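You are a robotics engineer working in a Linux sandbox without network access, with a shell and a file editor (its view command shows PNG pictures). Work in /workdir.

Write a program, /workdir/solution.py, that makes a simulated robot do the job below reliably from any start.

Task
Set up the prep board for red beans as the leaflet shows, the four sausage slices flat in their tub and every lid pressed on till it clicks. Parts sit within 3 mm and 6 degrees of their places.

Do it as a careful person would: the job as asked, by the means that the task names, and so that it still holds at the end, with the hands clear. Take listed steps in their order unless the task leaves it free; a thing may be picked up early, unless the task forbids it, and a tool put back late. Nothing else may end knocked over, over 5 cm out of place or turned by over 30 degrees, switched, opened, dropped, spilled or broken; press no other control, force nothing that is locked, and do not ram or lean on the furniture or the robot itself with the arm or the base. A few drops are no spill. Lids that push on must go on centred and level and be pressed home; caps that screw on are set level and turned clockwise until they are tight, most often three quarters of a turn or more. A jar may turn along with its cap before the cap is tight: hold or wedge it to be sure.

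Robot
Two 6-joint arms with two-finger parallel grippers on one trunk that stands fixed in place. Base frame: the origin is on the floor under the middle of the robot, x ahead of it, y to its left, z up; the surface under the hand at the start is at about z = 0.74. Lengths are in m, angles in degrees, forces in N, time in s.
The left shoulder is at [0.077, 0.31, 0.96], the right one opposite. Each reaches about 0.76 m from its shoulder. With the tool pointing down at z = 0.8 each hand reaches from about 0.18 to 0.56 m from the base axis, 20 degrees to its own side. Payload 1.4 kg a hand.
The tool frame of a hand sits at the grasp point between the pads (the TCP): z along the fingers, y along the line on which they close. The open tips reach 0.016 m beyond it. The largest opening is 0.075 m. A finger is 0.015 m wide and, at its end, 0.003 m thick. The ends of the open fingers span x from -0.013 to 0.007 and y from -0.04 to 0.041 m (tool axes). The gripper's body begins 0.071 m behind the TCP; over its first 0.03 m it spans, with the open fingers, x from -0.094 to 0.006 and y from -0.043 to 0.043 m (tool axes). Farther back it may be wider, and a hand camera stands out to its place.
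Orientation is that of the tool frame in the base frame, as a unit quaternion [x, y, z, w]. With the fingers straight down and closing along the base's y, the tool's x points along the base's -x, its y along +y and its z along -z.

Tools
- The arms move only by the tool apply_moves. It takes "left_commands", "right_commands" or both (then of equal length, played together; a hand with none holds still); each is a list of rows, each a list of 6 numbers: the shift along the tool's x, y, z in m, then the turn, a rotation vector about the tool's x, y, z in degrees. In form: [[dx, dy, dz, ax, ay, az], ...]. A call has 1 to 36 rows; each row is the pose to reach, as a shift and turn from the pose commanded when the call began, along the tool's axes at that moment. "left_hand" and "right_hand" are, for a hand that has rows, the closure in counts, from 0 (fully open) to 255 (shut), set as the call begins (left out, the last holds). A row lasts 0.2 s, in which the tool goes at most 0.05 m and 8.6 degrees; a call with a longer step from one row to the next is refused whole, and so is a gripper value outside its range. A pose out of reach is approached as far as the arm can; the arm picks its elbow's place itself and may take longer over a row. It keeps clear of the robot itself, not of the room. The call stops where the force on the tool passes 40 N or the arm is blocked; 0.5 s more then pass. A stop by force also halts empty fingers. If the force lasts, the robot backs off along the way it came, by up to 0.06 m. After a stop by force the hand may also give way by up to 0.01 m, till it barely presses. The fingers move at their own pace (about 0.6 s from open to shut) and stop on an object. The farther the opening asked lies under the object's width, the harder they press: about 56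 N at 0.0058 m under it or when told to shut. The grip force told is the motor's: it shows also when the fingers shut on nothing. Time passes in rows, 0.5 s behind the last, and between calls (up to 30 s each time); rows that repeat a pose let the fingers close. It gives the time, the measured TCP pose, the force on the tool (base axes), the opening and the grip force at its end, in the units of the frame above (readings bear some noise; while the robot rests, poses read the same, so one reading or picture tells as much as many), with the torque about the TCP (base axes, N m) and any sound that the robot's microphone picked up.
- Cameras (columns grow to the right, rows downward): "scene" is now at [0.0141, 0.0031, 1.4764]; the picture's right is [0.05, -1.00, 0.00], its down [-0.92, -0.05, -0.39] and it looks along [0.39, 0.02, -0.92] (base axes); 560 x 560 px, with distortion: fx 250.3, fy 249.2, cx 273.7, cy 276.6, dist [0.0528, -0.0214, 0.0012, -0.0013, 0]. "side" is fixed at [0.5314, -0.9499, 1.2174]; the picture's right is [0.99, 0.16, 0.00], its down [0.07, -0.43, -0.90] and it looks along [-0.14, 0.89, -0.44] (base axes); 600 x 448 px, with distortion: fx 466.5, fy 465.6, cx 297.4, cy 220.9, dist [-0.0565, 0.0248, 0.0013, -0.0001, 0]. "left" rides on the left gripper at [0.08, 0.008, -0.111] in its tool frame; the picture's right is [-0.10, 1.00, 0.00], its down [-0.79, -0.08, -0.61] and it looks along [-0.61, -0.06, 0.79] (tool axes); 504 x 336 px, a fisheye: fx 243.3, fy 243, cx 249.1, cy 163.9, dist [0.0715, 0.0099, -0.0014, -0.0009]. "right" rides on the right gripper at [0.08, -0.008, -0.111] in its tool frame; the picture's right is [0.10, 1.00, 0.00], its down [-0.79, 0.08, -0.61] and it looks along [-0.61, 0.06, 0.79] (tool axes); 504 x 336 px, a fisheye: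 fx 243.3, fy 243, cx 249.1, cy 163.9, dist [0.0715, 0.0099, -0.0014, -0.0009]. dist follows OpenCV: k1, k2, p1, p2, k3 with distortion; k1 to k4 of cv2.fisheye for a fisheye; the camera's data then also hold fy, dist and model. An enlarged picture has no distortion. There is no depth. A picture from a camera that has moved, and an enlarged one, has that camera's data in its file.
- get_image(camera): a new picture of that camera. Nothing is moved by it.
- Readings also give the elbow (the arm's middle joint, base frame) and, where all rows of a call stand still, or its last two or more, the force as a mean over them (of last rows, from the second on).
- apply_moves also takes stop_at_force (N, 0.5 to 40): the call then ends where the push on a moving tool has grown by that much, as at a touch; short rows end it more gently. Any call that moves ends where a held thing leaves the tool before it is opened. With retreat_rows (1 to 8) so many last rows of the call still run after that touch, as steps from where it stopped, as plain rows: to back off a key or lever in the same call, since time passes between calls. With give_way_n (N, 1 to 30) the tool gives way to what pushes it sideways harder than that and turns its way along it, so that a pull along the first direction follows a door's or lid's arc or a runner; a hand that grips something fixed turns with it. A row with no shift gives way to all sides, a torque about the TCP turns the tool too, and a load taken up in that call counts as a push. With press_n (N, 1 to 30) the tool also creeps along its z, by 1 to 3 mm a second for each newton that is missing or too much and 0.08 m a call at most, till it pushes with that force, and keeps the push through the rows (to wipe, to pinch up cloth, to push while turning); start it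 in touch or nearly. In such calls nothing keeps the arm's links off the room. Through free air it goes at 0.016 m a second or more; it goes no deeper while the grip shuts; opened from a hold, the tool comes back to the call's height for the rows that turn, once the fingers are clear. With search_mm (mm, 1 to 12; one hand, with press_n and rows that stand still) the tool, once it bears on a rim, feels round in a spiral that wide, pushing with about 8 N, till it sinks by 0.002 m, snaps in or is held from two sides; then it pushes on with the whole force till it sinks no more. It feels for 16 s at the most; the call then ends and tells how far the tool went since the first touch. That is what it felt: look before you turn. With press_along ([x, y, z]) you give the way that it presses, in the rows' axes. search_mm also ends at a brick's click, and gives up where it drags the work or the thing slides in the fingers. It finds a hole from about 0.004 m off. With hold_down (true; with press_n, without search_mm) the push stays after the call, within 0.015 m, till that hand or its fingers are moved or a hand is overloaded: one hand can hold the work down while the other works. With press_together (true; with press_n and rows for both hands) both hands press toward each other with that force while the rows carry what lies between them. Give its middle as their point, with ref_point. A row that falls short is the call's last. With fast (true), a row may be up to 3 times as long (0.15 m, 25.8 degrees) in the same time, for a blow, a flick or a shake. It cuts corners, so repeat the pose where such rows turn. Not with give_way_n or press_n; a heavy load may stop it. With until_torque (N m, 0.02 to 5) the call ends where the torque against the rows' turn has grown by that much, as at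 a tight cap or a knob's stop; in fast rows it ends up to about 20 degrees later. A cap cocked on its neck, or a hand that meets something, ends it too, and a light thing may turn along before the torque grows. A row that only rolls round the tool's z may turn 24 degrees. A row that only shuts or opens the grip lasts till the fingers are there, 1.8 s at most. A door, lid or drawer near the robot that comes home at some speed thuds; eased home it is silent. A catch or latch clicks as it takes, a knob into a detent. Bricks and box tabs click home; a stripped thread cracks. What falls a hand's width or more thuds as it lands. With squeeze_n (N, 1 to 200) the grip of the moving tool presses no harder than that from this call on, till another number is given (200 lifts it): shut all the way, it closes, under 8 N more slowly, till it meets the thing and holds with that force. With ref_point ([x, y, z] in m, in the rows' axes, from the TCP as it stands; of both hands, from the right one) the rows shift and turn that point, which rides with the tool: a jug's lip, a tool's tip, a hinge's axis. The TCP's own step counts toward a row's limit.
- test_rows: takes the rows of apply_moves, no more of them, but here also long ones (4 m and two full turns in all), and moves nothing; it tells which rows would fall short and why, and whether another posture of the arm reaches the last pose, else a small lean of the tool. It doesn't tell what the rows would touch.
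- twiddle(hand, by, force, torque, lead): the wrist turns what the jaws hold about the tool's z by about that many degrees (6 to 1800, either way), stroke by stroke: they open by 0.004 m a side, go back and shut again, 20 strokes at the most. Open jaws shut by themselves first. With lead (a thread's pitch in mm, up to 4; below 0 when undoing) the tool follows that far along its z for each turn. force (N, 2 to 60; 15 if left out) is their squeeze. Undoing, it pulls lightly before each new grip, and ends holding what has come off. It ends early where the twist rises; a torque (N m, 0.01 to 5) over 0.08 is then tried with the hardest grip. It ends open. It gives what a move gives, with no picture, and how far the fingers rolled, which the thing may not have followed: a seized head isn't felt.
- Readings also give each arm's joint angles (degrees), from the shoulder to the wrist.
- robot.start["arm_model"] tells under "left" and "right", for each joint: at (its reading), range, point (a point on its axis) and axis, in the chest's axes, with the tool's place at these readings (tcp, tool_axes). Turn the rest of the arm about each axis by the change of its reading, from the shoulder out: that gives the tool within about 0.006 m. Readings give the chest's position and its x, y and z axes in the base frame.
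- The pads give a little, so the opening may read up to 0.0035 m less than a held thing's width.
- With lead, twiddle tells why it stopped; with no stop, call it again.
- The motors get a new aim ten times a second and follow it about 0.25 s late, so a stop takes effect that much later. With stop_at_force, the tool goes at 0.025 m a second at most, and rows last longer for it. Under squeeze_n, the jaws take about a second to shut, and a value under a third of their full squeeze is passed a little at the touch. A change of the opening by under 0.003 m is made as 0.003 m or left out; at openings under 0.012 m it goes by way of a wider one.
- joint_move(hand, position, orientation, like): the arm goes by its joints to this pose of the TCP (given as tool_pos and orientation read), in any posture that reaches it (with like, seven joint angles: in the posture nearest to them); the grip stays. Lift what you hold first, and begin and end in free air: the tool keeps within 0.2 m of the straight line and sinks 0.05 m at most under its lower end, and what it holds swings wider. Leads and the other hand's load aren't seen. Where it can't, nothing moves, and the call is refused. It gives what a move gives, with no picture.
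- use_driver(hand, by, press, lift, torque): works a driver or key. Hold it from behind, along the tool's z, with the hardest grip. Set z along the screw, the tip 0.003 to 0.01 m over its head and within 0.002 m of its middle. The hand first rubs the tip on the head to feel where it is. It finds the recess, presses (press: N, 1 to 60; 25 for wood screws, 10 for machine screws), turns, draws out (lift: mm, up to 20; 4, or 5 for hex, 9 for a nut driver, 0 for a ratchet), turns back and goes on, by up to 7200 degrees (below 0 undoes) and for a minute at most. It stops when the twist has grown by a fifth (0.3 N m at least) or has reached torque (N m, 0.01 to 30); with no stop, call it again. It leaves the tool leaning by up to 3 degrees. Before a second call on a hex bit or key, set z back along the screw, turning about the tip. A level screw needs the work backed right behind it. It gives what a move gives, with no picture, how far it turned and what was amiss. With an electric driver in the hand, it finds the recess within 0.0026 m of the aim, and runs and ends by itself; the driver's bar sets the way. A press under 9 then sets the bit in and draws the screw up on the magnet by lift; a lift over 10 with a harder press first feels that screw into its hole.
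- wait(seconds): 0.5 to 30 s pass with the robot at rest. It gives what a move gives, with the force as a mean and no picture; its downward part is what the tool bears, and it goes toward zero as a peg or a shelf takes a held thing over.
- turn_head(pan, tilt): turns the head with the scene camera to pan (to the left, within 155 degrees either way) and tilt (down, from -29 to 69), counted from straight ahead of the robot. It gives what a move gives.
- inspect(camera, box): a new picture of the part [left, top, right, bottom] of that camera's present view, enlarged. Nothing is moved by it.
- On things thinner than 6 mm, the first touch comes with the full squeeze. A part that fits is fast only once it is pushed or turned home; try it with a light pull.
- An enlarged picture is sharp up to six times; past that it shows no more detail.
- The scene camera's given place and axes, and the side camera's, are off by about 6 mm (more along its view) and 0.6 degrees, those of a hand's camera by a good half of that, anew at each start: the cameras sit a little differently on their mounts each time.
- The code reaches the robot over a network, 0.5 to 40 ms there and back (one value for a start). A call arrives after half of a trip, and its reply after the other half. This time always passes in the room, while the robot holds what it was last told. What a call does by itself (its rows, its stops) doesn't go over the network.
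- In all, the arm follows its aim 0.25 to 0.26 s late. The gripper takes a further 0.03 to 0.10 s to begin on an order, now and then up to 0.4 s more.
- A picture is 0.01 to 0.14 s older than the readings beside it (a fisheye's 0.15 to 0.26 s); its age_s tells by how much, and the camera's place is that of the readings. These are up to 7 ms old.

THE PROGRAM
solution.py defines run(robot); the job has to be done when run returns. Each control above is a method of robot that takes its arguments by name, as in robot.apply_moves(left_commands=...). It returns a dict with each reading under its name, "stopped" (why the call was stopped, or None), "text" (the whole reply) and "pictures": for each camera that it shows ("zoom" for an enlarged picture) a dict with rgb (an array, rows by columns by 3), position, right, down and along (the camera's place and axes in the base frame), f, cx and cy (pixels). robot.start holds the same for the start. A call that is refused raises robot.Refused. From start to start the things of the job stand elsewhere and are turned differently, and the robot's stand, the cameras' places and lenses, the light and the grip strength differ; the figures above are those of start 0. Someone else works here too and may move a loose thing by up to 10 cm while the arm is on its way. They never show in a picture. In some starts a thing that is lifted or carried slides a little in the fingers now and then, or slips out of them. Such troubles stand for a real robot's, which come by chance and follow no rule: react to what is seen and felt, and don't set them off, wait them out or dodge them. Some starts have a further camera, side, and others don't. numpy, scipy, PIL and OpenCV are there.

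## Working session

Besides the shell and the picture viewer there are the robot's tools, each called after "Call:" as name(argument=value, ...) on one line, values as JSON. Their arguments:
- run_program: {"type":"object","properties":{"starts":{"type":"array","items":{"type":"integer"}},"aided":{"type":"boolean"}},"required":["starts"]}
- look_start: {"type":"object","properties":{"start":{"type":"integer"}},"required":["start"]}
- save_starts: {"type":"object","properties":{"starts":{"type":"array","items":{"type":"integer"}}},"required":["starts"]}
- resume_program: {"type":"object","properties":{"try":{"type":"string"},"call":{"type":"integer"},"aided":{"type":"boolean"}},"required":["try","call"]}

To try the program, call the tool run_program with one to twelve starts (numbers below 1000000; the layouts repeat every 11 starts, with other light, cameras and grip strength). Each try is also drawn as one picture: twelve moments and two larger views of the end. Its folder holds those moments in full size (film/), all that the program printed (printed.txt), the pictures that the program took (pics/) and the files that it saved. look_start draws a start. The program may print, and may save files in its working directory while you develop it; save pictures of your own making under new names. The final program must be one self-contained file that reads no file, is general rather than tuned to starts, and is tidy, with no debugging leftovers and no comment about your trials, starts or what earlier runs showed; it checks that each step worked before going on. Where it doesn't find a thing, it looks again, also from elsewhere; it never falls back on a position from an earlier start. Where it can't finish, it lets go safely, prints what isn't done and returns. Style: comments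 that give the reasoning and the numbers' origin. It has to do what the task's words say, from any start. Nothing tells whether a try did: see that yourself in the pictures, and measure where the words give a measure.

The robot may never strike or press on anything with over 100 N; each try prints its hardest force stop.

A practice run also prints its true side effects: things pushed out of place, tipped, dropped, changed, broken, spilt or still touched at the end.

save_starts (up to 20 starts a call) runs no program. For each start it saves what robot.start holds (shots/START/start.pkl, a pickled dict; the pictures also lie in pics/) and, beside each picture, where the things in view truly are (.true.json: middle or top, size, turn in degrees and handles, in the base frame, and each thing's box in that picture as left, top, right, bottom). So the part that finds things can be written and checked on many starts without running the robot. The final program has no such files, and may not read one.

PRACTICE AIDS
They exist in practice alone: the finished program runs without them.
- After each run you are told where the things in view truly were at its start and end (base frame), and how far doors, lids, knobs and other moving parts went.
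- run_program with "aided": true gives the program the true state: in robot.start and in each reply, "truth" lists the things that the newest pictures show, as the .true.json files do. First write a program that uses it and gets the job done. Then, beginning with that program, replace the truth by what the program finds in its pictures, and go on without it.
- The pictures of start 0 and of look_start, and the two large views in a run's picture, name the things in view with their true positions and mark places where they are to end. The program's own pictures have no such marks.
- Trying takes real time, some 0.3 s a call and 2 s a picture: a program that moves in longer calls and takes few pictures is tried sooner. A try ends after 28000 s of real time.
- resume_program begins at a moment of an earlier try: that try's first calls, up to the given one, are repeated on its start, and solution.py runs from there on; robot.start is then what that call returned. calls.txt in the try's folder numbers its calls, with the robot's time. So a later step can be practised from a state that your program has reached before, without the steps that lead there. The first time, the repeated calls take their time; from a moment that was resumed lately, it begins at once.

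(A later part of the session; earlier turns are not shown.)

```bash
cd /workdir; cat dev/h6.py; cat dev/h4.py; cat dev/x17.py; cat dev/hooks.py
```

```text
from lib import *
import sys,re,os
part=int(sys.argv[1])
for d in sorted(glob.glob('/workdir/runs/0[345]*'))[part::2]:
    if not os.path.exists(d+'/views.pkl'): continue
    ns={}
    for l in open(d+'/log.txt'):
        m=re.match(r'\[(\d+)\] +held (.*?) ([\d.]+) (SUSPECT \[.*?\])? ?change (\[.*?\]).*?est-true (\[.*?\])',l)
        if m and (m[4] or float(m[3])<.7 or np.linalg.norm(eval(m[5])[:3])>4 or np.abs(eval(m[5])[3:]).max()>3): ns[int(m[1])]=np.array(eval(m[6]))
    if not ns: continue
    for st in views(os.path.basename(d)):
        if st['n'] not in ns or st['held'] is None: continue
        h,v,sc,_=restore(st,False); h.place_view(v,sc,st['point'],8)
        p,tool=h.held,v.pose@h.mount.inverse(); v.usable[:]=1; hide_gripper(v,tool,h.opening,0.012); axes=np.kron(np.eye(2),tool.R)
        b=[t for t in st['truth'] if t['name']=='prep board']
        c=[t for t in st['truth'] if t['name']==TNAME.get((p.kind,p.colour),'tub lid')]
        if not b or not c: continue
        M=sc.board.pose@Pose(np.array(b[0]['centre'])+[0,0,.011],rot_z(b[0]['yaw']*DEG)).inverse()
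        def attempt(slide,turn,reach):
            p.pose=tool@h.in_hand
            fit=Fit(v,{p:axes@spread((slide,min(slide,.001),slide),(.4*DEG,turn,.4*DEG))@axes.T},sc.things,FIXED,reach)
            return round(float(fit.support[p]),2),fit.points_on_edge,round(min(norm(M.world(t['centre'])-p.middle) for t in c)*1e3,1),round(norm((tool@h.in_hand).p-p.pose.p)*1e3,1)
        a=attempt(.0018,.8*DEG,0); s=max(attempt(.004,5*DEG,2*DEG),attempt(.008,12*DEG,5*DEG),key=lambda x:x[0])
        if a[0]<.7 and s[0]>max(.55,a[0]+.15): print(d[-11:],st['n'],p,'base',*a,'slid',*s,'ratio',round(s[1]/max(a[1],1),2),'BETTER' if s[2]<a[2]-1 else 'worse' if s[2]>a[2]+1 else '',flush=True)
from lib import *
import sys
rows=pickle.load(open('drops.pkl','rb')); part=int(sys.argv[1]); out=[]; cache={}
def attempt(h,view,scene,doubt,reach=0):
    p,tool=h.held,view.pose@h.mount.inverse(); p.pose=tool@h.in_hand
    fit=Fit(view,{p:doubt},scene.things,FIXED,reach)
    return fit.support[p],fit.points_on_edge,tool.inverse()@p.pose
def variants(tool):
    ax=np.kron(np.eye(2),tool.R); y=unit(tool.R[:,1]*(1,1,0)); lv=np.kron(np.eye(2),np.array([np.cross(y,UP),y,UP]).T)
    T=(0.4*DEG,0.8*DEG,0.4*DEG)
    V={'old':ax@spread((.0018,.001,.0018),T)@ax.T}
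    for a,c,v in ((.0018,.0002,.0018),(.001,.0002,.0018),(.0006,.0002,.0018),(.0003,.0002,.0018),(.0006,.0002,.001)):
        V[a,c,v]=lv@spread((a,c,v),T)@lv.T
    return V
for r in rows:
    if r['land'] is None or len(r['errs'])<2 or int(r['d'].split('start')[1])%2!=part: continue
    if r['d'] not in cache: cache={r['d']:views(r['d'].split('/')[-1])}
    S=[s for s in cache[r['d']] if s['n']>r['n'] and s['held'] is not None][:len(r['errs'])]
    chain={}; first=None
    for st in S:
        h,v,sc,_=restore(st,False); h.place_view(v,sc,st['point'],8)
        tool=v.pose@h.mount.inverse(); v.usable[:]=1; hide_gripper(v,tool,h.opening,0.012)
        first=first or h.in_hand
        for k,d in variants(tool).items():
            h.in_hand=chain.get(k,first); s,n,ih=attempt(h,v,sc,d)
            if s>.35: chain[k]=ih
    out.append((r,{k:first.step_to(p) for k,p in chain.items()}))
pickle.dump(out,open(f'h4_{part}.pkl','wb'))
# only the red tub and the slices, one of them dropped 4.2 mm off; then the stack is pushed off and centred again; ends by raising
LIMIT[:]=[480,1150]
_RN=np.random.default_rng(); _K=[_RN.integers(3)]
_fi=Job.fill_in; _carrying=Hand.carrying
def fill_in(self,stance):
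    if len(self.scene.stack)==_K[0]:
        off=rot_z(_RN.uniform(0,6.28))@(.0042,0,0); log('OFF',r1(off*1e3)); tub=self.scene.tubs[-1]
        Hand.carrying=lambda h,st,spot:_carrying(h,st,tub.top+off)
    try: _fi(self,stance)
    finally: Hand.carrying=_carrying
Job.fill_in=fill_in
_cs=Job.centre_stack
def centre_stack(self,top):
    ok=_cs(self,top); log('CENTRED',ok)
    for _ in range(3):
        tub=self.scene.tubs[-1]; st=self.reach_for(top); self.look(st.hand,tub,tub.top); st.hand.grip(0,squeeze_n=40)
        d=rot_z(_RN.uniform(0,6.28))[:,0]; log('SPOIL')
        st.hand.nudge(st.tool(np.r_[(tub.top-.004*d)[:2],top.pose.p[2]]),d*.0035,NUDGE_FORCE); self.peek()
        ok=_cs(self,top); log('CENTRED',ok)
    return ok
Job.centre_stack=centre_stack
_run=run
def run(robot):
    Job.tidy_up=lambda j,f=Job.tidy_up:(j.mends.update({l:MOST_MENDS for l in j.scene.lids+j.scene.jars+j.scene.tubs[:3]}),f(j))[1]
    def pending(j,f=Job.pending):
        for p in j.scene.tubs[:3]+j.scene.lids+j.scene.jars: j.moves[p]=MOST_MOVES
        return f(j)
    Job.pending=pending; Job.report=lambda j:None
    _run(robot)
    raise SystemExit('experiment over')
import pickle,time as _time
np.set_printoptions(precision=4,suppress=True,linewidth=200)
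MM=np.array([1e3,1e3,1e3,1/DEG,1/DEG,1/DEG])
LOG=open('log.txt','w'); REC=[]; N=[0]; VIEWS=[]
_print=print; LIMIT=[1100,1800]; T0=_time.time()
def log(*a): _print(f'[{N[0]}]',*a,file=LOG,flush=True)
def r1(v,k=1): return np.round(np.asarray(v,float),k).tolist()
class Spy:
    def __init__(s,robot): s._r=robot; s.start=robot.start; s.Refused=robot.Refused
    def __getattr__(s,n):
        f=getattr(s._r,n)
        def g(**k):
            if N[0]>LIMIT[0] or _time.time()-T0>LIMIT[1]: log('LIMIT'); raise SystemExit('limit')
            r=f(**k); N[0]+=1
            if 'truth' in r and r['truth']: TRUTH[:]=r['truth']; track(r['truth'])
            if r.get('heard') and n!='apply_moves': log('HEARD',n,r['heard'])
            return r
        return g
TRUTH=[]; KNOWN=[]; JOB=[None]
def track(T):
    # logs true moves of things that no hand holds
    for t in T:
        c=np.array(t['centre']); same=[k for k in KNOWN if k['name']==t['name']]
        k=min(same,key=lambda k:norm(np.array(k['centre'])-c)) if same else None
        if k is None or norm(np.array(k['centre'])-c)>.003 or abs((k.get('tilt') or 0)-(t.get('tilt') or 0))>8:
            j=JOB[0]; held=j and j.out and j.out.held
            if held and norm(j.out.pose.p-c)<.05:
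                continue
            if N[0]>12: log('   TRUE new place',t['name'],t['centre'],'tilt',t.get('tilt'),'nearest old',k and k['centre'])
            if k is not None and t['name'] not in('tub lid','thick sausage slice'): KNOWN.remove(k)
            KNOWN.append(t)
def save(view,things,others,name,scale=1.5):
    im=cv2.resize(view.rgb,None,fx=scale,fy=scale,interpolation=cv2.INTER_CUBIC)[...,::-1].copy()
    tr=Trace(view,things,others); f,c,v=tr.measure(2.0)
    for u,ff,cc,vv in zip(tr.pixels,f,c,v):
        if vv: cv2.circle(im,tuple((((u+.5)*scale-.5)*8).astype(int)),8,(255,255,0) if cc>.2 and abs(ff)<1.2 else (255,0,255),-1,shift=3)
    cv2.putText(im,name,(5,20),0,.7,(0,0,255),2); cv2.imwrite(name+'.jpg',im)
def wrapm(cls,name,after=None,before=None):
    f=getattr(cls,name)
    def g(self,*a,**k):
        if before: before(self,*a,**k)
        r=f(self,*a,**k)
        if after: after(self,r,*a,**k)
        return r
    setattr(cls,name,g)
def _send(h,r,commands,opening=None,*a,**k):
    rp=h.reply; extra=[l for l in rp['text'].split('\n') if l.split(':')[0].strip() not in rp and 'truth' not in l[:12] and not l.startswith(('head','stopped'))]
    log(f"  {h.side[0]} send n={len(commands)} t={rp['time']} {k or ''} op={opening} z={h.pose.p[2]:.4f} err={r1((commands[-1] if commands else h.command).step_to(h.reading)*MM)} F={r1(h.force)} w={h.opening} g={rp[h.side+'_grip_force']}",'TOUCH' if r else '',*[e[:200] for e in extra],*[f'{k}={rp[k]}' for k in rp if 'sound' in k or 'heard' in k])
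    if commands: REC.append((N[0],h.side,commands[-1].p,commands[-1].R,h.reading.p,h.reading.R,h.force,rp[h.side+'_ft_torque'],rp[h.side+'_joint angles'],r))
wrapm(Hand,'send',_send)
def _pv(h,f,view,scene,point,bold):
    log('  view',None if f is None else (round(float(f.overall),2),f.points_on_edge),'corr',r1(h.calibration.expected.step_to(view.pose)*MM),'' if f is None else {str(t):round(float(f.support[t]),2) for t in f.things if f.seen[t]>.4 and (f.support[t]<.5 or norm(t.pose.p-point)<.045)})
    for t in scene.parts:
        if t is not h.held and norm(t.middle-point)<.02: log('   target',t,true_err(t,scene))
    if not h.held: save(view,[t for t in scene.things if t.kind!='leaflet'],scene.things,f'v{N[0]:04d}')
wrapm(Hand,'place_view',_pv)
def _sh0(h,view,scene): h._ih=h.in_hand
def _sh(h,r,view,scene):
    log('  held',h.held,round(float(r),2),'SUSPECT '+str(r1(h._ih.step_to(h.suspected)*MM)) if h.suspected else '','change',r1(h._ih.step_to(h.in_hand)*MM),'lean',round(h.held.pose.lean/DEG,1),'foot',h.held.pose.p,true_err(h.held,scene))
    save(view,[t for t in scene.things if t.kind!='leaflet'],scene.things,f'v{N[0]:04d}')
wrapm(Hand,'see_held',_sh,_sh0)
wrapm(Hand,'see_fingers',lambda h,r,v:log('  fingers',r,r1(camera_mount(h.side).step_to(h.mount)*MM)))
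def desc(st): return f"{st.hold.part} {type(st.hold).__name__} {st.hand.side} tilt {round(st.hold.tilt/DEG)} bite {st.hold.bite*1e3:.0f} rel {round(wrap(st.heading-bearing(st.hand.side,st.spot)[0])/DEG)} at {st.spot} r={bearing(st.hand.side,st.spot)[1]:.3f} cost {st.cost:.1f}"
for _n in ('take','set_down','seat','fill_in','put_on','press_home'):
    if hasattr(Job,_n): wrapm(Job,_n,None,lambda j,st,*a,_n=_n,**k:log(_n.upper(),*a,desc(st) if isinstance(st,Stance) else st))
wrapm(Job,'draw_in',None,lambda j,d,p:log('DRAW_IN',p,p.pose.p,d.hand.side,d.pull))
wrapm(Job,'examine',lambda j,r,p:log('  examined',p,desc(r[0]),'support',round(float(r[1]),2),'lean',round(p.pose.lean/DEG),true_err(p,j.scene)))
wrapm(Hand,'stroke',None,lambda h,p,f:log('  STROKE',f))
wrapm(Job,'seek',None,lambda j,p:log('SEEK',p))
wrapm(Hand,'lower',lambda h,r,*a:log('  lower',h.held,'left',r1(r*1e3)))
wrapm(Scene,'forget',None,lambda sc,p:p.pose and log('FORGET',p,p.pose.p,p in sc.placed))
def _rv(sc,view):
    pickle.dump(dict(n=N[0],png=cv2.imencode('.png',view.rgb)[1],usable=cv2.imencode('.png',view.usable.astype(np.uint8))[1],focal=view.focal,centre=view.centre,pose=(view.pose.p,view.pose.R),parts=[None if p.pose is None else (p.pose.p,p.pose.R,p.doubt) for p in sc.all_parts],placed=[sc.all_parts.index(p) for p in sc.placed],board=(sc.board.pose.p,sc.board.pose.R,sc.board.doubt),leaflet=sc.leaflet and (sc.leaflet.pose.p,sc.leaflet.pose.R),wall=sc.wall,truth=list(KNOWN)),open(f'head{N[0]:04d}.pkl','wb'))
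wrapm(Scene,'review',lambda sc,r,v:r and log('  REVIEW doubts',[str(p) for p in r]),_rv)
def lab(j,p):
    c=true_of(p,j.scene); m=p.label_middles()
    if not c: return ''
    return f"label known={p.label_known} n={len(m)} err={wrap(direction(p.pose.R@m.mean(0))-direction(j.scene.board.pose.R[:,0])+direction(TB[0].R[:,0])-(c[1]['yaw']-90)*DEG)/DEG:.1f}"
wrapm(Job,'find_label',lambda j,r,p:log('FIND_LABEL',p,r,lab(j,p)))
wrapm(Job,'let_go',None,lambda j,st:st.hand.held.kind=='jar' and log('  letting go',lab(j,st.hand.held),'heading',round(st.heading/DEG)))
wrapm(Job,'inspect',lambda j,r,p:log('INSPECTED',p,'none' if p.pose is None else f'{p.middle} lean {p.pose.lean/DEG:.0f} dir {direction(p.pose.R[:,2])/DEG:.0f} {true_err(p,j.scene)}'),lambda j,p:log('INSPECT',p,p.middle,round(p.pose.lean/DEG)))
wrapm(Scene,'make_out',lambda sc,r,v,p,near:(log('  made out',r,p.pose and (round(float(cap_evidence(v,p,sc.things)),2),round(float(rim_contrast(v,p)),2))),p.pose and save(v,[p],sc.things,f'm{N[0]:04d}')))
def print(*a): log('PRINT',*a)
for _n in ('survey','first_survey'):
    wrapm(Job,_n,lambda j,r,*a,_n=_n,**k:log(_n.upper(),len(j.scene.parts),'missing',[str(p) for p in j.scene.all_parts if p.pose is None]))
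def dump(j):
    pickle.dump(REC,open('rec.pkl','wb'))

NAMES={('tub','yellow'):'celery tub',('tub','green'):'pepper tub',('tub','white'):'onion tub',('tub','red'):'sausage tub',('jar','orange'):'cajun seasoning jar',('jar','black'):'black pepper jar',('jar','yellow'):'bouillon jar',('jar','brown'):'thyme jar',('slice','meat'):'thick sausage slice'}
TB=[None]
def true_of(part,scene):
    b=[t for t in TRUTH if t['name']=='prep board']
    if b: TB[0]=Pose(np.array(b[0]['centre'])+[0,0,.011],rot_z(b[0]['yaw']*DEG))
    if TB[0] is None: return None
    M=scene.board.pose@TB[0].inverse()
    c=[(M.world(t['centre']),t) for t in TRUTH if t['name']==NAMES.get((part.kind,part.colour),'tub lid' if part.kind=='lid' else '')]
    return min(c,key=lambda a:norm(a[0]-part.middle)) if c else None
def true_err(part,scene):
    c=true_of(part,scene)
    return '' if c is None else f"| est-true {r1((part.middle-c[0])*1e3)} tilt {c[1].get('tilt')}"
def _keep(h,view,scene,point,bold):
    st=dict(n=N[0],png=cv2.imencode('.png',view.rgb)[1],lens={k:getattr(view,k) for k in('focal','centre','model','dist')},side=h.side,point=point,reading=(h.reading.p,h.reading.R),mount=(h.mount.p,h.mount.R),mount_doubt=h.mount_doubt,opening=h.opening,
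      cal=(h.calibration.state.copy(),h.calibration.doubt.copy(),h.calibration.last_view.p,h.calibration.last_view.R),held=scene.all_parts.index(h.held) if h.held else None,in_hand=(h.in_hand.p,h.in_hand.R) if h.held else None,
      parts=[None if p.pose is None else (p.pose.p,p.pose.R,p.doubt) for p in scene.all_parts],board=(scene.board.pose.p,scene.board.pose.R,scene.board.doubt),leaflet=scene.leaflet and (scene.leaflet.pose.p,scene.leaflet.pose.R),wall=scene.wall,truth=list(TRUTH))
    with open('views.pkl','ab') as f: pickle.dump(st,f)
wrapm(Hand,'place_view',None,_keep)

def run(robot):
    j=JOB[0]=Job(Spy(robot))
    try:
        try: j.work()
        except Trouble as t: print('Giving up',t)
        j.withdraw(); j.report()
    except Exception as e:
        import traceback; log(traceback.format_exc()); _print('CRASH',repr(e)[:200])
    finally:
        dump(j); log('END',[str(p) for p in j.scene.all_parts[1:] if not j.scene.is_done(p)])
def _stall(h,what):
    log('  STALL',what,'joints',h.reply[h.side+'_joint angles'],'model',r1(solve_arm(h.side,h.reading)/DEG),'cmd',r1(solve_arm(h.side,h.command)/DEG),'at',h.reading.p,'ranges',r1(np.array(h.calibration.ranges(JOINT_SPARE))/DEG),'state',r1(h.calibration.state[:6]/DEG),h.reply['text'][:100].replace('\n',' ') if h.reply['stopped'] else '')
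wrapm(Hand,'stall',None,_stall)
_pr=plan_route
def plan_route(hand,goal,room):
    r=_pr(hand,goal,room)
    if r: log('  route',len(r),[r1(hand.calibration.joints_for(p)/DEG,0) for p in (r[0],r[len(r)//2],r[-1])])
    return r
wrapm(Hand,'realign',lambda h,r:r and log('  REALIGN',h._st),lambda h:setattr(h,'_st',r1(h.command.step_to(h.reading)*MM)))
def _rd(h,r,reply):
    if reply.get('stopped'): log('  STOPPED',reply['stopped'][25:230])
wrapm(Hand,'read',_rd)
PK=[]
def _ss(sc,n,v):
    tub=sc.tubs[-1]; t=[t for t in TRUTH if t['name']=='sausage tub']
    S=t and sorted([(np.round((np.array(s['centre'])-t[0]['centre'])*1e3).astype(int).tolist()) for s in TRUTH if s['name']=='thick sausage slice' and norm(np.array(s['centre'])[:2]-t[0]['centre'][:2])<.01],key=lambda a:a[2])
    log('PEEK',n,r1([find_slice(v,tub,l+1)[0] for l in range(4)],2),r1(np.reshape(sc.stack,(-1,3))[:,:2]*1e3),'true',[a[:2] for a in S],'tub-seat',r1((tub.pose.p-sc.board.seat(tub))[:2]*1e3),'eye',r1((v.pose.p-tub.top)*1e3,0))
    PK.append(dict(n=N[0],rgb=v.rgb,focal=v.focal,centre=v.centre,pose=(v.pose.p,v.pose.R),tub=tub.pose.p,seat=sc.board.seat(tub),k=n,true=S)); pickle.dump(PK,open('peek.pkl','wb'))
wrapm(Scene,'see_stack',_ss)
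def _n0(h,start,shift,f): log('NUDGE',r1(shift[:2]*1e3),desc(JOB[0].stance)); h._tr=[]; h._s=start
def _n1(h,r,start,shift,f): log('NUDGED',' '.join(h._tr)); h._tr=None
wrapm(Hand,'nudge',_n1,_n0)
def _tr(h,r,*a,**k):
    if getattr(h,'_tr',None) is not None:
        d=(h.pose.world(h.business_end)-h._s.world(h.business_end))*1e3; h._tr.append(f'({d[0]:.1f},{d[1]:.1f},{d[2]:.1f}|{h.force[2]:.1f})')
wrapm(Hand,'send',_tr)
wrapm(Job,'fill_in',lambda j,r,st:log('DROPPED at',r1((st.hold.part.pose.p-j.scene.tubs[-1].top)*1e3)))
```

```bash
cd /workdir; cat src/s5*.py
```

```text
# ---------------------------------------------------------------------------
# Planning
# ---------------------------------------------------------------------------

def bearing(side, point):
    """The direction and the distance of a point from the arm's upright axis."""
    offset = point - arm_base(side)
    return math.atan2(offset[1], offset[0]), math.hypot(offset[0], offset[1])


def sweep(side, start, end, step=0.035):
    """Poses on the way from start to end, swinging round the arm's axis. The hand
    turns about the vertical only, save for the change of its tilt, so what it holds stays upright."""
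    ends = []
    for pose in (start, end):
        azimuth, distance = bearing(side, pose.p)
        heading = math.atan2(-pose.R[0, 1], pose.R[1, 1])
        ends.append((np.array([azimuth, distance, pose.p[2], wrap(heading - azimuth)]),
                     Pose(R=rot_z(-heading) @ pose.R)))
    (a, tilt_a), (b, tilt_b) = ends
    change = b - a
    length = math.hypot(change[0] * max(a[1], b[1]), norm(change[1:3]))
    turn = math.hypot(change[0] + change[3], norm(tilt_a.step_to(tilt_b)))
    count = max(1, math.ceil(length / step), math.ceil(turn / (6.5 * DEG)))
    poses = []
    for share in np.arange(1, count + 1) / count:
        azimuth, distance, z, heading = a + share * change
        point = arm_base(side) * (1, 1, 0) + rot_z(azimuth) @ (distance, 0, z)
        poses.append(Pose(point, rot_z(azimuth + heading) @ tilt_a.toward(tilt_b, share).R))
    return poses


def joint_sweep(side, start, end):
    """Poses on the way from start to end with all joints turning evenly, which never leaves their ranges."""
    a, b = solve_arm(side, start), solve_arm(side, end)
    count = max(1, math.ceil(np.abs(b - a).max() / (4 * DEG)))
    return [arm_frames(side, a + (b - a) * (i + 1) / count)[-1] for i in range(count)]


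def parked(side):
    """Hand raised to about the head's height, where it hides nothing of the table."""
    return Pose((0.42, 0.3 * SIDES[side], 1.31), tool_axes(0, 80 * DEG))


def finger_points():
    """Points on the edges of a finger whose inner face lies at y = 0."""
    front = [(0.007, z) for z in (0.016, 0.01, 0.003, -0.004, -0.011, -0.018, -0.025, -0.034, -0.045, -0.057, -0.07)]
    back = [(0.001, 0.016), (-0.0045, 0.016), (-0.01, 0.01), (-0.015, 0.004), (-0.023, -0.003), (-0.032, -0.01),
            (-0.041, -0.017), (-0.05, -0.024), (-0.065, -0.029), (-0.08, -0.034), (-0.097, -0.04)]
    middle = [(-0.005, 0.0), (-0.01, -0.012), (-0.015, -0.028), (-0.03, -0.04), (-0.055, -0.05)]
    x, z = np.array(front + back + middle).T
    thickness = np.interp(-z, (-0.016, 0.0105, 0.024, 0.043), (0.0027, 0.0072, 0.013, 0.021))
    return np.r_[np.c_[x, 0 * x, z], np.c_[x, thickness, z]]


def body_balls(side):
    """Balls (x, y, z, radius) in the tool frame that cover the gripper's body, the
    wrist's motor, and the camera, whose housing measures 28 x 20 x 24 mm, with its stalk."""
    mount = camera_mount(side)
    balls = [(x, y, -0.086, 0.018) for x in np.linspace(-0.082, -0.008, 4) for y in np.linspace(-0.042, 0.042, 4)]
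    balls += [(-0.044, 0, -0.125, 0.045), (-0.11, 0, -0.17, 0.045)]
    balls += [(*mount.world(point), 0.0)
              for point in itertools.product((-0.014, 0, 0.014), (-0.01, 0.01), (0, -0.012, -0.024))]
    balls += [(*point, 0.006) for point in line(mount.world([0, 0.003, -0.024]), (-0.02, 0, -0.17), 6, 0.1)]
    return np.array(balls)


FINGER_POINTS = finger_points()
BODY_BALLS = {side: body_balls(side) for side in SIDES}
LINK_RADIUS = 0.045


def box_distance(points, low, high):
    beyond = np.maximum(low - points, points - high)
    return norm(np.maximum(beyond, 0)) + np.minimum(beyond.max(-1), 0)


class Room:
    """The obstacles as they stand, without some of the parts, and with others also at their goals."""

    def __init__(self, scene, without=(), coming=()):
        self.scene = scene
        self.parts = [part for part in scene.parts if part not in without and part is not scene.plate]
        self.parts += [Part(part.kind, part.colour, Pose(scene.goal(part))) for part in coming]
        self.middles = np.array([part.middle for part in self.parts]).reshape(-1, 3)
        self.axes = np.array([part.pose.R[:, 2] for part in self.parts]).reshape(-1, 3)
        self.sizes = np.array([(part.radius, part.height / 2) for part in self.parts]).reshape(-1, 2)

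    def to_parts(self, points):
        offsets = points[:, None] - self.middles
        along = np.einsum('npk,pk->np', offsets, self.axes)
        out = np.sqrt(np.maximum(np.einsum('npk,npk->np', offsets, offsets) - along ** 2, 0)) - self.sizes[:, 0]
        up = np.abs(along) - self.sizes[:, 1]
        return np.where((out > 0) & (up > 0), np.hypot(out, up), np.maximum(out, up))

    def to_things(self, points):
        """Each point's distance from the nearest obstacle, the table and the plate aside."""
        scene = self.scene
        gaps = [self.to_parts(points).min(1, initial=1.0),
                box_distance(scene.board.pose.local(points), np.r_[-Board.HALF, -0.1], np.r_[Board.HALF, 0]),
                # The wall and the leaflet are known from the head only, so they get a wider berth.
                scene.wall - 0.012 - points[:, 1],
                # The platform that the arms stand on.
                box_distance(points, np.array([-1, -0.46, 0]), np.array([0.175, 0.46, 0.895]))]
        if scene.leaflet:
            gaps.append(box_distance(scene.leaflet.sheet.local(points), np.array([0, -Leaflet.HALF_WIDTH, -0.05]),
                                     np.array([0.1, Leaflet.HALF_WIDTH, Leaflet.LENGTH])) - 0.005)
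        return np.min(gaps, 0)

    def table_room(self, spots):
        """How much bare table there is round each of these spots on it."""
        gap, plate = self.to_things(spots + 0.007 * UP), self.scene.plate
        return gap if plate.pose is None else np.minimum(gap, norm(spots - plate.pose.p) - plate.radius)

    def above_ground(self, points):
        """Each point's height over the table, or over the plate, which is a shallow dish."""
        height, plate = points[:, 2] - TABLE_Z, self.scene.plate
        if plate.pose is None:
            return height
        out = norm((points - plate.pose.p)[:, :2]) - plate.radius
        return height - np.interp(out, (-0.022, -0.002, 0.003, 0.006), (PLATE_FLOOR, plate.height, plate.height, 0))

    def clearance(self, side, tool, q, opening, load=None):
        """The least room round the arm at this pose, the fingers' over the ground aside."""
        half = FINGER_POINTS + (0, opening / 2, 0)
        fingers = tool.world(np.r_[half, half * (1, -1, 1)] if load is None else np.r_[half, half * (1, -1, 1), load])
        frames = arm_frames(side, q)
        links = np.r_[line(frames[2].p, frames[3].p, 5, 0), [frames[4].p]]
        balls = np.r_[tool.world(BODY_BALLS[side][:, :3]), links]
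        radii = np.r_[BODY_BALLS[side][:, 3], [LINK_RADIUS] * len(links)]
        gaps = self.to_things(np.r_[fingers, balls])
        if self.above_ground(fingers).min() < 0:
            return -1.0
        # Only the fingers are seen beside what they might touch, so all else needs 2 mm more.
        return min(gaps[:len(fingers)].min(), (gaps[len(fingers):] - radii).min() - 0.002,
                   (self.above_ground(balls) - radii).min() + 0.001)


# How far under a part's top the fingertips take it. A slice's lower half stays
# free to go into its tub, which is too narrow for the fingers.
GRASP_DEPTH = {'tub': 0.02, 'jar': 0.02, 'lid': 0.01, 'slice': 0.0075}
# How much wider than a part the fingers are to take it, and to let go of it in its place.
TAKING, LEAVING = 0.018, 0.009
TILTS = np.array([0, 10, -12, 18, 24, 29, 34, 38, 42, 46, 49, 52, 55, 58, 61, 64, 67]) * DEG
HEADINGS = np.arange(36) * 10 * DEG
# Which heading it comes to if the one of the row is turned by that of the column.
TURNED = np.add.outer(np.arange(36), np.arange(36)) % 36
# Whatever travels keeps over this height, which clears a lidded tub on the board by 2 cm.
CRUISE_Z = TABLE_Z + 0.092


class Hold:
    """A way to hold an upright part: the hand's tilt, and how far the tips pass the part's axis."""

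    axis = UP

    def __init__(self, part, tilt, bite, depth=None):
        self.part, self.tilt, self.bite, self.width = part, tilt, bite, 2 * part.radius
        self.depth = GRASP_DEPTH[part.kind] if depth is None else depth
        # Falling short of the axis is a last resort, for things at the very end of the reach.
        self.cost = (tilt / (45 * DEG)) ** 2 + 150 * max(0.0, 0.003 * math.sin(tilt) - bite)

    def tool(self, spot, heading):
        """The tool's pose when the part stands on a spot."""
        axes = tool_axes(heading, self.tilt)
        # The lowest point of the fingertips: their middle when upright, else a corner.
        tip = (0.0014 + 0.0056 * np.clip(self.tilt / (20 * DEG), -1, 1), 0, TIP)
        at = spot + rot_z(heading) @ (self.bite, 0, self.part.height - self.depth)
        return Pose(at - axes @ tip, axes)

    def grasp(self, heading):
        """The tool's pose for taking the part where it is."""
        return self.tool(self.part.pose.p, heading)


class Clasp:
    """A way to hold a part that has fallen: the hand's tilt, where the part's axis points
    at heading zero, and how far along that axis the fingertips pass it."""

    bite = 0.0
    PASS = 0.007

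    def __init__(self, part, tilt, axis, along):
        self.part, self.tilt, self.axis, self.along = part, tilt, axis, along
        self.endwise = abs(axis[1]) > 0.7
        self.width = part.height if self.endwise else 2 * part.radius
        self.depth = max(part.rise, part.radius) + self.PASS
        self.cost = (tilt / (60 * DEG)) ** 2

    def on(self, pose, heading):
        axes = tool_axes(heading, self.tilt)
        return Pose(pose.world(UP * self.along) - axes @ (0, 0, TIP - self.PASS), axes)

    def tool(self, spot, heading):
        return self.on(self.part.posed(spot, rot_z(heading) @ swing(UP, self.axis)), heading)

    @property
    def headings(self):
        """Unless the part stands on its head, its axis leaves no choice."""
        return HEADINGS if self.axis[2] < -0.97 else [direction(self.part.pose.R[:, 2]) - direction(self.axis)]

    def grasp(self, heading):
        return self.on(self.part.pose, min(self.headings, key=lambda other: abs(wrap(other - heading))))

    def leaning(self, lean):
        """The same hold after the hand has tipped the part to this lean."""
        now = math.atan2(self.axis[0], self.axis[2])
        then = math.copysign(lean, now)
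        return Clasp(self.part, self.tilt + now - then, rot_y(then) @ UP, self.along)


def holds(part):
    found = []
    for tilt in TILTS:
        bites = [0.003 * math.sin(tilt)] + ([-0.002, -0.005] if tilt > 40 * DEG else [])
        found += [Hold(part, tilt, bite) for bite in bites]
    return found


def stance_cost(hand, tool, foot, room, opening):
    """What speaks against working on a part at foot from this tool pose; infinite if it can't be done."""
    q = hand.calibration.reaching(tool)
    raised = None if q is None else hand.calibration.reaching(tool.shifted(UP * (CRUISE_Z + 0.004 - foot[2])))
    if raised is None:
        return math.inf
    gap = room.clearance(hand.side, tool, q, opening)
    if gap < 0.002:
        return math.inf
    # The fine corrections need some range left in each joint, above all in the elbow.
    low, high = hand.calibration.ranges()
    spare = np.minimum(q - low, high - np.maximum(q, raised)) / (np.array([8, 8, 26, 12, 10, 10]) * DEG)
    cramped = np.maximum(1 - spare, 0) ** 2 @ (0.8, 0.8, 2.0, 0.8, 0.8, 0.8)
    eye = tool.world(camera_mount(hand.side).p)
    blind = room.to_parts(line(eye, foot, 12, 0.1)).min(initial=1.0) < 0.003
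    return 0.004 / gap + cramped + 0.08 * (q[4] ** 2 + q[5] ** 2) + 0.6 * blind


class Stance:
    """A hand with a hold for a part on some spot: what each heading costs, and the one to take."""

    def __init__(self, hand, hold, spot, room, play=TAKING, headings=HEADINGS):
        self.hand, self.hold, self.spot = hand, hold, spot
        self.opening = min(FULL_OPENING, hold.width + play)
        azimuth, distance = bearing(hand.side, spot)
        self.costs = np.full(len(headings), math.inf)
        # No heading reaches farther than this.
        if distance + hold.bite < 0.56 + 0.22 * abs(math.sin(hold.tilt)):
            for i in np.flatnonzero(np.abs(wrap(np.array(headings) - azimuth)) < 125 * DEG):
                self.costs[i] = stance_cost(hand, hold.tool(spot, headings[i]), spot, room, self.opening)
        self.costs += hold.cost + hold.part.mishaps[hand.side, hold.tilt]
        self.heading = headings[self.costs.argmin()]
        self.for_good = False

    @property
    def cost(self):
        return self.costs.min()

    def blame(self):
        """It has led to trouble, so others are preferred from now on."""
        self.hold.part.mishaps[self.hand.side, self.hold.tilt] += 1

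    def facing(self, heading):
        stance = copy.copy(self)
        stance.heading = heading
        return stance

    def tool(self, spot):
        return self.hold.tool(spot, self.heading)


def by_cost(options):
    return sorted((option for option in options if option.cost < math.inf), key=lambda option: option.cost)


def stances(hands, part, spot, room, play=TAKING):
    return by_cost(Stance(hand, hold, spot, room, play) for hand in hands for hold in holds(part))


class Move:
    """Picking a part up and setting it down, with the headings that make its whole way cheapest.

    rest is what remains of that way, by how many headings this move turns the part."""

    def __init__(self, pick, put, rest):
        costs = pick.costs[:, None] + put.costs[TURNED]
        first, turn = np.unravel_index((costs + rest).argmin(), costs.shape)
        self.pick, self.put = pick.facing(HEADINGS[first]), put.facing(HEADINGS[TURNED[first, turn]])
        # The same as rest, for the move before this one.
        self.remaining = (costs.min(0) + rest[TURNED]).min(1)
        self.cost = self.remaining[0]


ANY_TURN = np.zeros(36)


def free_spots(room, part):
    """Places on the table, short of the next bench, with a finger's room all round the part."""
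    spots = table_grid(0.02, TABLE_Z, (0.26, 0.62), (-0.42, 0.5)).reshape(-1, 3)
    return spots[room.table_room(spots) > part.radius + 0.022]


def spread_out(spots, gap):
    """The spots in their order, but for those within gap of an earlier one."""
    while len(spots):
        yield spots[0]
        spots = spots[norm(spots - spots[0]) > gap]


def plan_stopover(picks, onward, room, part, rest=ANY_TURN, away_from=None):
    """The best move to a spot from which one of the onward stances can go on with the part, or None."""
    def strain(options, spots):
        # How far a hand reaches with ease grows with its tilt.
        return np.min([np.abs(norm((spots - arm_base(s.hand.side))[:, :2]) - 0.42 - 0.22 * math.sin(s.hold.tilt))
                       + 0.03 * (s.cost - options[0].cost) for s in options], 0)

    moves = []
    spots = free_spots(room, part)
    if away_from is not None:
        spots = spots[norm(spots - away_from) > 0.13]
    order = np.argsort(np.maximum(strain(picks, spots), strain(onward, spots)))
    for tried, spot in enumerate(spread_out(spots[order], 0.029)):
        if tried >= (12 if moves else 60):
            break
        then = np.min([Move(Stance(s.hand, s.hold, spot, room), s, rest).remaining for s in onward], 0)
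        if then.min() < (moves[0].cost if moves else math.inf):
            moves = by_cost(moves + [Move(pick, Stance(pick.hand, pick.hold, spot, room), then) for pick in picks])
    return moves[0] if moves else None


def shortlist(options):
    """For each hand its best stance and two with ever more tilt, which reach farther."""
    chosen = []
    for option in options:
        same = [other.hold.tilt for other in chosen if other.hand is option.hand]
        if len(same) < 3 and all(option.hold.tilt > tilt + 9 * DEG for tilt in same):
            chosen.append(option)
    return chosen


def shows_label_end(middle):
    """For each heading, whether the camera has an end of a label in view whose middle points this way."""
    # The camera is on the side away from the heading, and shows 35 degrees to either side well.
    return np.abs(np.abs(wrap(HEADINGS + math.pi - middle)) - LABEL_ARC / 2 * DEG) < 35 * DEG


def plan_move(hands, scene, part, turn=None):
    """The next move of a part toward its goal, where it may have to arrive turned by some angle.

    It leads to the goal or to a stopover; if there is no way, it is None."""
    room = Room(scene, [part])
    picks = stances(hands, part, part.pose.p, room)
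    puts = stances(hands, part, scene.goal(part), Room(scene, [part, scene.host(part)]), LEAVING)
    rest = ANY_TURN
    for put in puts:
        # A steep hand sees and presses better, so the last stance counts double.
        put.costs, put.for_good = 2 * put.costs, True
        if turn is not None:
            # The exact heading will lie somewhere between this one and the next.
            put.costs = ndimage.maximum_filter1d(put.costs, 3, mode='wrap')
            put.costs += 0.6 * ~shows_label_end(scene.board.front)
            rest = np.where(np.arange(36) == round(turn / HEADINGS[1]) % 36, 0, math.inf)
    puts = by_cost(puts)
    if not picks or not puts:
        return None
    moves = by_cost(Move(pick, put, rest) for pick in picks for put in puts
                    if pick.hand is put.hand and (pick.hold.tilt, pick.hold.bite) == (put.hold.tilt, put.hold.bite))
    # Every further grasp is a risk of its own.
    detour = 1.0
    if not moves or moves[0].cost > picks[0].cost + puts[0].cost + 2 * detour:
        stopover = plan_stopover(shortlist(picks), shortlist(puts), room, part, rest)
        if stopover and (not moves or stopover.cost + detour < moves[0].cost):
            return stopover
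    if moves:
        return moves[0]
    return plan_fetch(picks, room, part) if picks[0].hold.tilt > 20 * DEG else None


def plan_fetch(picks, room, part, away_from=None):
    """A move that brings the part to where a steep hand can take it, or None."""
    if not picks:
        return None
    steep = copy.copy(picks[0])
    steep.hold, steep.costs = Hold(part, 10 * DEG, 0.0), ANY_TURN
    return plan_stopover(shortlist(picks), [steep], room, part, away_from=away_from)


def plan_rescue(hands, scene, coming):
    """A move that fetches a loose part before the coming one shuts it in at its goal, or None."""
    for part in scene.loose:
        if part is coming or part.fallen or norm(part.pose.p - scene.goal(coming)) > 0.24:
            continue
        now, then = (stances(hands, part, part.pose.p, room)
                     for room in (Room(scene, [part]), Room(scene, [part, coming], [coming])))
        if now and (not then or then[0].cost > now[0].cost + 1):
            move = plan_fetch(now, Room(scene, [part], scene.tubs + scene.lids), part)
            if move:
                return move
    return None


def plan_clearing(hands, scene, part):
    """A move that sets aside a loose neighbour which keeps the hands from the part, or None."""
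    for other in sorted(scene.loose, key=lambda other: norm(other.pose.p - part.pose.p))[1:4]:
        room = Room(scene, [part, other])
        if not other.fallen and (clasps(hands, part, room) if part.fallen else stances(hands, part, part.pose.p, room)):
            room = Room(scene, [other])
            move = plan_fetch(stances(hands, other, other.pose.p, room), room, other, part.pose.p)
            if move:
                return move
    return None


def clasps(hands, part, room):
    """The stances for taking a fallen part: across its round, or end to end if it lies."""
    lean, height = min(part.pose.lean, 179 * DEG), part.height
    # It is held near the end that is to be uppermost, so that the slanted hand keeps off the table.
    inset = min(0.015, height / 4)
    grips = [(rot_y(sign * lean) @ UP, height - inset if lean < 110 * DEG else inset) for sign in (1, -1)]
    if abs(lean - 90 * DEG) < 10 * DEG:
        grips += [(rot_x(sign * 90 * DEG) @ UP, height / 2) for sign in (1, -1)]
    options = [Clasp(part, tilt * DEG, axis, along) for axis, along in grips for tilt in range(-55, 70, 5)]
    return by_cost(Stance(hand, hold, part.spot, room, headings=hold.headings) for hand in hands for hold in options)


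Step = collections.namedtuple('Step', 'cost pick put')


def plan_righting(hands, scene, part, at_once=False):
    """A move that stands a fallen part up, or else lays it where that can be done next, or None.

    The hand tips it about the line on which the fingers close."""
    room = Room(scene, [part])
    picks = clasps(hands, part, room)
    spots = free_spots(room, part)
    spots = spots[np.argsort(norm(spots - part.spot))]

    def puts(hand, hold):
        """Stances on two spots, as near to the part as may be, at each of some distances from the arm."""
        distances = norm((spots - arm_base(hand.side))[:, :2])
        for distance in np.arange(0.27, 0.6, 0.06) if abs(hold.tilt) < 70 * DEG else ():
            for spot in itertools.islice(spread_out(spots[np.abs(distances - distance) < 0.015], 0.1), 2):
                yield Stance(hand, hold, spot, room)

    def standing_up(pick):
        # Let go at up to half the lean at which it would topple, it drops onto its foot.
        most = math.atan2(2 * part.radius, part.height) / 2
        for share in () if pick.hold.endwise else (0, 0.5, 1):
            for put in puts(pick.hand, pick.hold.leaning(share * most)):
                yield Step(pick.cost + put.cost + 0.7 * share, pick, put)

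    def laying_down(pick):
        for put in puts(pick.hand, pick.hold if pick.hold.endwise else pick.hold.leaning(90 * DEG)):
            # The hand can tip it up best at 0.28 m if its top points away from the arm, else at 0.48 m.
            azimuth, distance = bearing(pick.hand.side, put.spot)
            away = np.cos(HEADINGS + direction(put.hold.axis) - azimuth)
            put.costs += ((distance - 0.38 + 0.1 * away) / 0.06) ** 2
            yield Step(pick.cost + put.cost, pick, put.facing(HEADINGS[put.costs.argmin()]))

    steps = by_cost(step for pick in picks for step in standing_up(pick))
    if not steps and not at_once:
        steps, now, tried = by_cost(step for pick in picks for step in laying_down(pick)), part.pose, []
        for step in steps:
            laid = part.posed(step.put.spot, rot_z(step.put.heading) @ swing(UP, step.put.hold.axis))
            if len(tried) < 8 and all(norm(laid.p - other.p) > 0.03 for other in tried):
                tried.append(laid)
                part.pose = laid
                onward, part.pose = plan_righting(hands, scene, part, True), now
                if onward:
                    return step
    return steps[0] if steps else None


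class Drag:
    """Drawing a flat part nearer with the shut fingertips on its top. The hand lies on its
    side for this: with its camera off the table it can tilt more, and so reaches farther."""

    def __init__(self, hand, axes, pull):
        self.hand, self.axes, self.pull = hand, axes, pull

    def tool(self, foot, height):
        # A little short of the middle, so that the part trails straight.
        return Pose(foot + UP * height + unit(self.pull) * 0.005 - self.axes @ (0, 0, TIP), self.axes)


def plan_drag(hands, scene, part, beyond):
    """The best way to draw a flat part toward the nearer arm if it is beyond this distance, or None."""
    hand = min(hands, key=lambda h: bearing(h.side, part.pose.p)[1])
    azimuth, distance = bearing(hand.side, part.pose.p)
    room, best = Room(scene, [part]), (math.inf, None)
    if part.kind not in ('lid', 'slice') or distance < beyond:
        return None
    for veer in np.arange(-45, 46, 15) * DEG:
        # 0.65 m is within easy reach.
        lengths = np.arange(0.005, max(distance - 0.65, 0.03) / math.cos(veer), 0.005)
        way = part.pose.p - lengths[:, None] * rot_z(azimuth + veer)[:, 0]
        free = np.cumprod(room.table_room(way) > part.radius + 0.008).sum()
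        if free < 3:
            continue
        for tilt, roll, turn in itertools.product((60, 55, 50), (90, -90), (0, 15, -15)):
            axes = tool_axes(azimuth + turn * DEG, tilt * DEG) @ rot_z(roll * DEG)
            drag = Drag(hand, axes, way[free - 1] - part.pose.p)
            cost = max(stance_cost(hand, drag.tool(foot, part.height), foot, room, 0.0)
                       for foot in line(part.pose.p, way[free - 1], 4, 0))
            cost += abs(veer) + 30 * max(0.0, bearing(hand.side, way[free - 1])[1] - 0.66)
            best = min(best, (cost, drag), key=lambda pair: pair[0])
    return best[1]


def plan_look(hands, scene, part, liking):
    """A stance from which an empty hand has a close, slanting view of a part, or None.

    liking tells for each heading by how much it is preferred."""
    room, others, options = Room(scene), Room(scene, [part]), []
    for hand, tilt in itertools.product(hands, (5, 20, 35, 50)):
        stance = Stance(hand, Hold(part, tilt * DEG, -0.06, -0.03), part.spot, room, FULL_OPENING)
        stance.costs -= liking
        for i in np.flatnonzero(stance.costs < math.inf):
            eye = stance.hold.tool(part.spot, HEADINGS[i]).world(camera_mount(hand.side).p)
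            sight = line(eye, part.spot + UP * part.rise / 2, 25, 0)
            stance.costs[i] += 2 * (others.to_parts(sight).min(initial=1.0) < 0.008)
        options.append(stance.facing(HEADINGS[stance.costs.argmin()]))
    return next(iter(by_cost(options)), None)


def plan_peek(hands, scene, tub, at_hand):
    """A hand, by preference the one at hand, and its pose for looking down into a tub, or None."""
    room, best = Room(scene), (math.inf, None)
    for hand, tilt, roll, slant in itertools.product(hands, range(-20, 41, 10), range(-90, 91, 30), (0, 6, 12, 18)):
        axes = tool_axes(bearing(hand.side, tub.top)[0], tilt * DEG) @ rot_z(roll * DEG)
        camera = Pose(R=axes) @ hand.mount
        sight = unit(math.tan(slant * DEG) * unit(camera.R[:, 2] * (1, 1, 0)) - UP)
        across, down, along = sight @ camera.R
        # The fingers fill the picture's lower half. From 0.17 m, they just clear the tub.
        if abs(math.atan2(across, along)) < 38 * DEG and -27 * DEG < math.asin(down) < 0:
            tool = Pose(tub.top - 0.17 * sight - camera.p, axes)
            cost = stance_cost(hand, tool, tub.top, room, FULL_OPENING) + (slant / 12) ** 2 + (hand is not at_hand)
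            best = min(best, (cost, (hand, tool)), key=lambda pair: pair[0])
    return best[1]


def enclose(offsets):
    """The middle and the radius of the smallest circle round some offsets."""
    middle, radius = cv2.minEnclosingCircle(np.float32(offsets or [(0, 0)])[:, :2] * 1e4)
    return np.r_[middle, 0] / 1e4, radius / 1e4


def cruising(side, tool, load):
    """The pose, raised till the hand and its load pass over everything on the table."""
    balls = BODY_BALLS[side]
    points = np.r_[FINGER_POINTS + (0, 0.04, 0), FINGER_POINTS * (1, -1, 1) - (0, 0.04, 0), load]
    lowest = min(tool.world(points)[:, 2].min(), (tool.world(balls[:, :3])[:, 2] - balls[:, 3]).min())
    return tool.shifted(UP * max(0.0, CRUISE_Z - lowest))


def plan_route(hand, goal, room):
    """Poses from where the hand is to above goal: up, then across, if need be drawn in on the way."""
    side, load = hand.side, hand.load
    # In following a part that has turned in its fingers, the hand may have got to where it can't rise straight.
    start, end = hand.calibration.within_reach(cruising(side, hand.pose, load)), cruising(side, goal, load)
    direct = sweep(side, start, end)
    middle = direct[len(direct) // 2]
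    azimuth, distance = bearing(side, middle.p)
    heading = math.atan2(-middle.R[0, 1], middle.R[1, 1])
    vias = [[]] + [[Pose(middle.p + rot_z(azimuth) @ (radius - distance, 0, rise), rot_z(turn) @ middle.R)]
                   for rise in (0, 0.05) for radius in (distance - 0.04, distance - 0.1, 0.42, 0.5)
                   for turn in (0, wrap(azimuth - heading))]
    # An empty hand may tilt as it likes.
    for via, way in itertools.product(vias, (sweep,) if hand.held else (sweep, joint_sweep)):
        stops = [start] + via + [end]
        poses = [cruising(side, pose, load) for a, b in zip(stops, stops[1:]) for pose in way(side, a, b)]
        joints = [hand.calibration.reaching(pose, JOINT_SPARE) for pose in poses]
        if all(q is not None for q in joints):
            gaps = [room.clearance(side, pose, q, FULL_OPENING, load) for pose, q in zip(poses, joints)]
            if min(gaps) >= min(0.008, gaps[0], gaps[-1]):
                return [start] + poses
    return None
```

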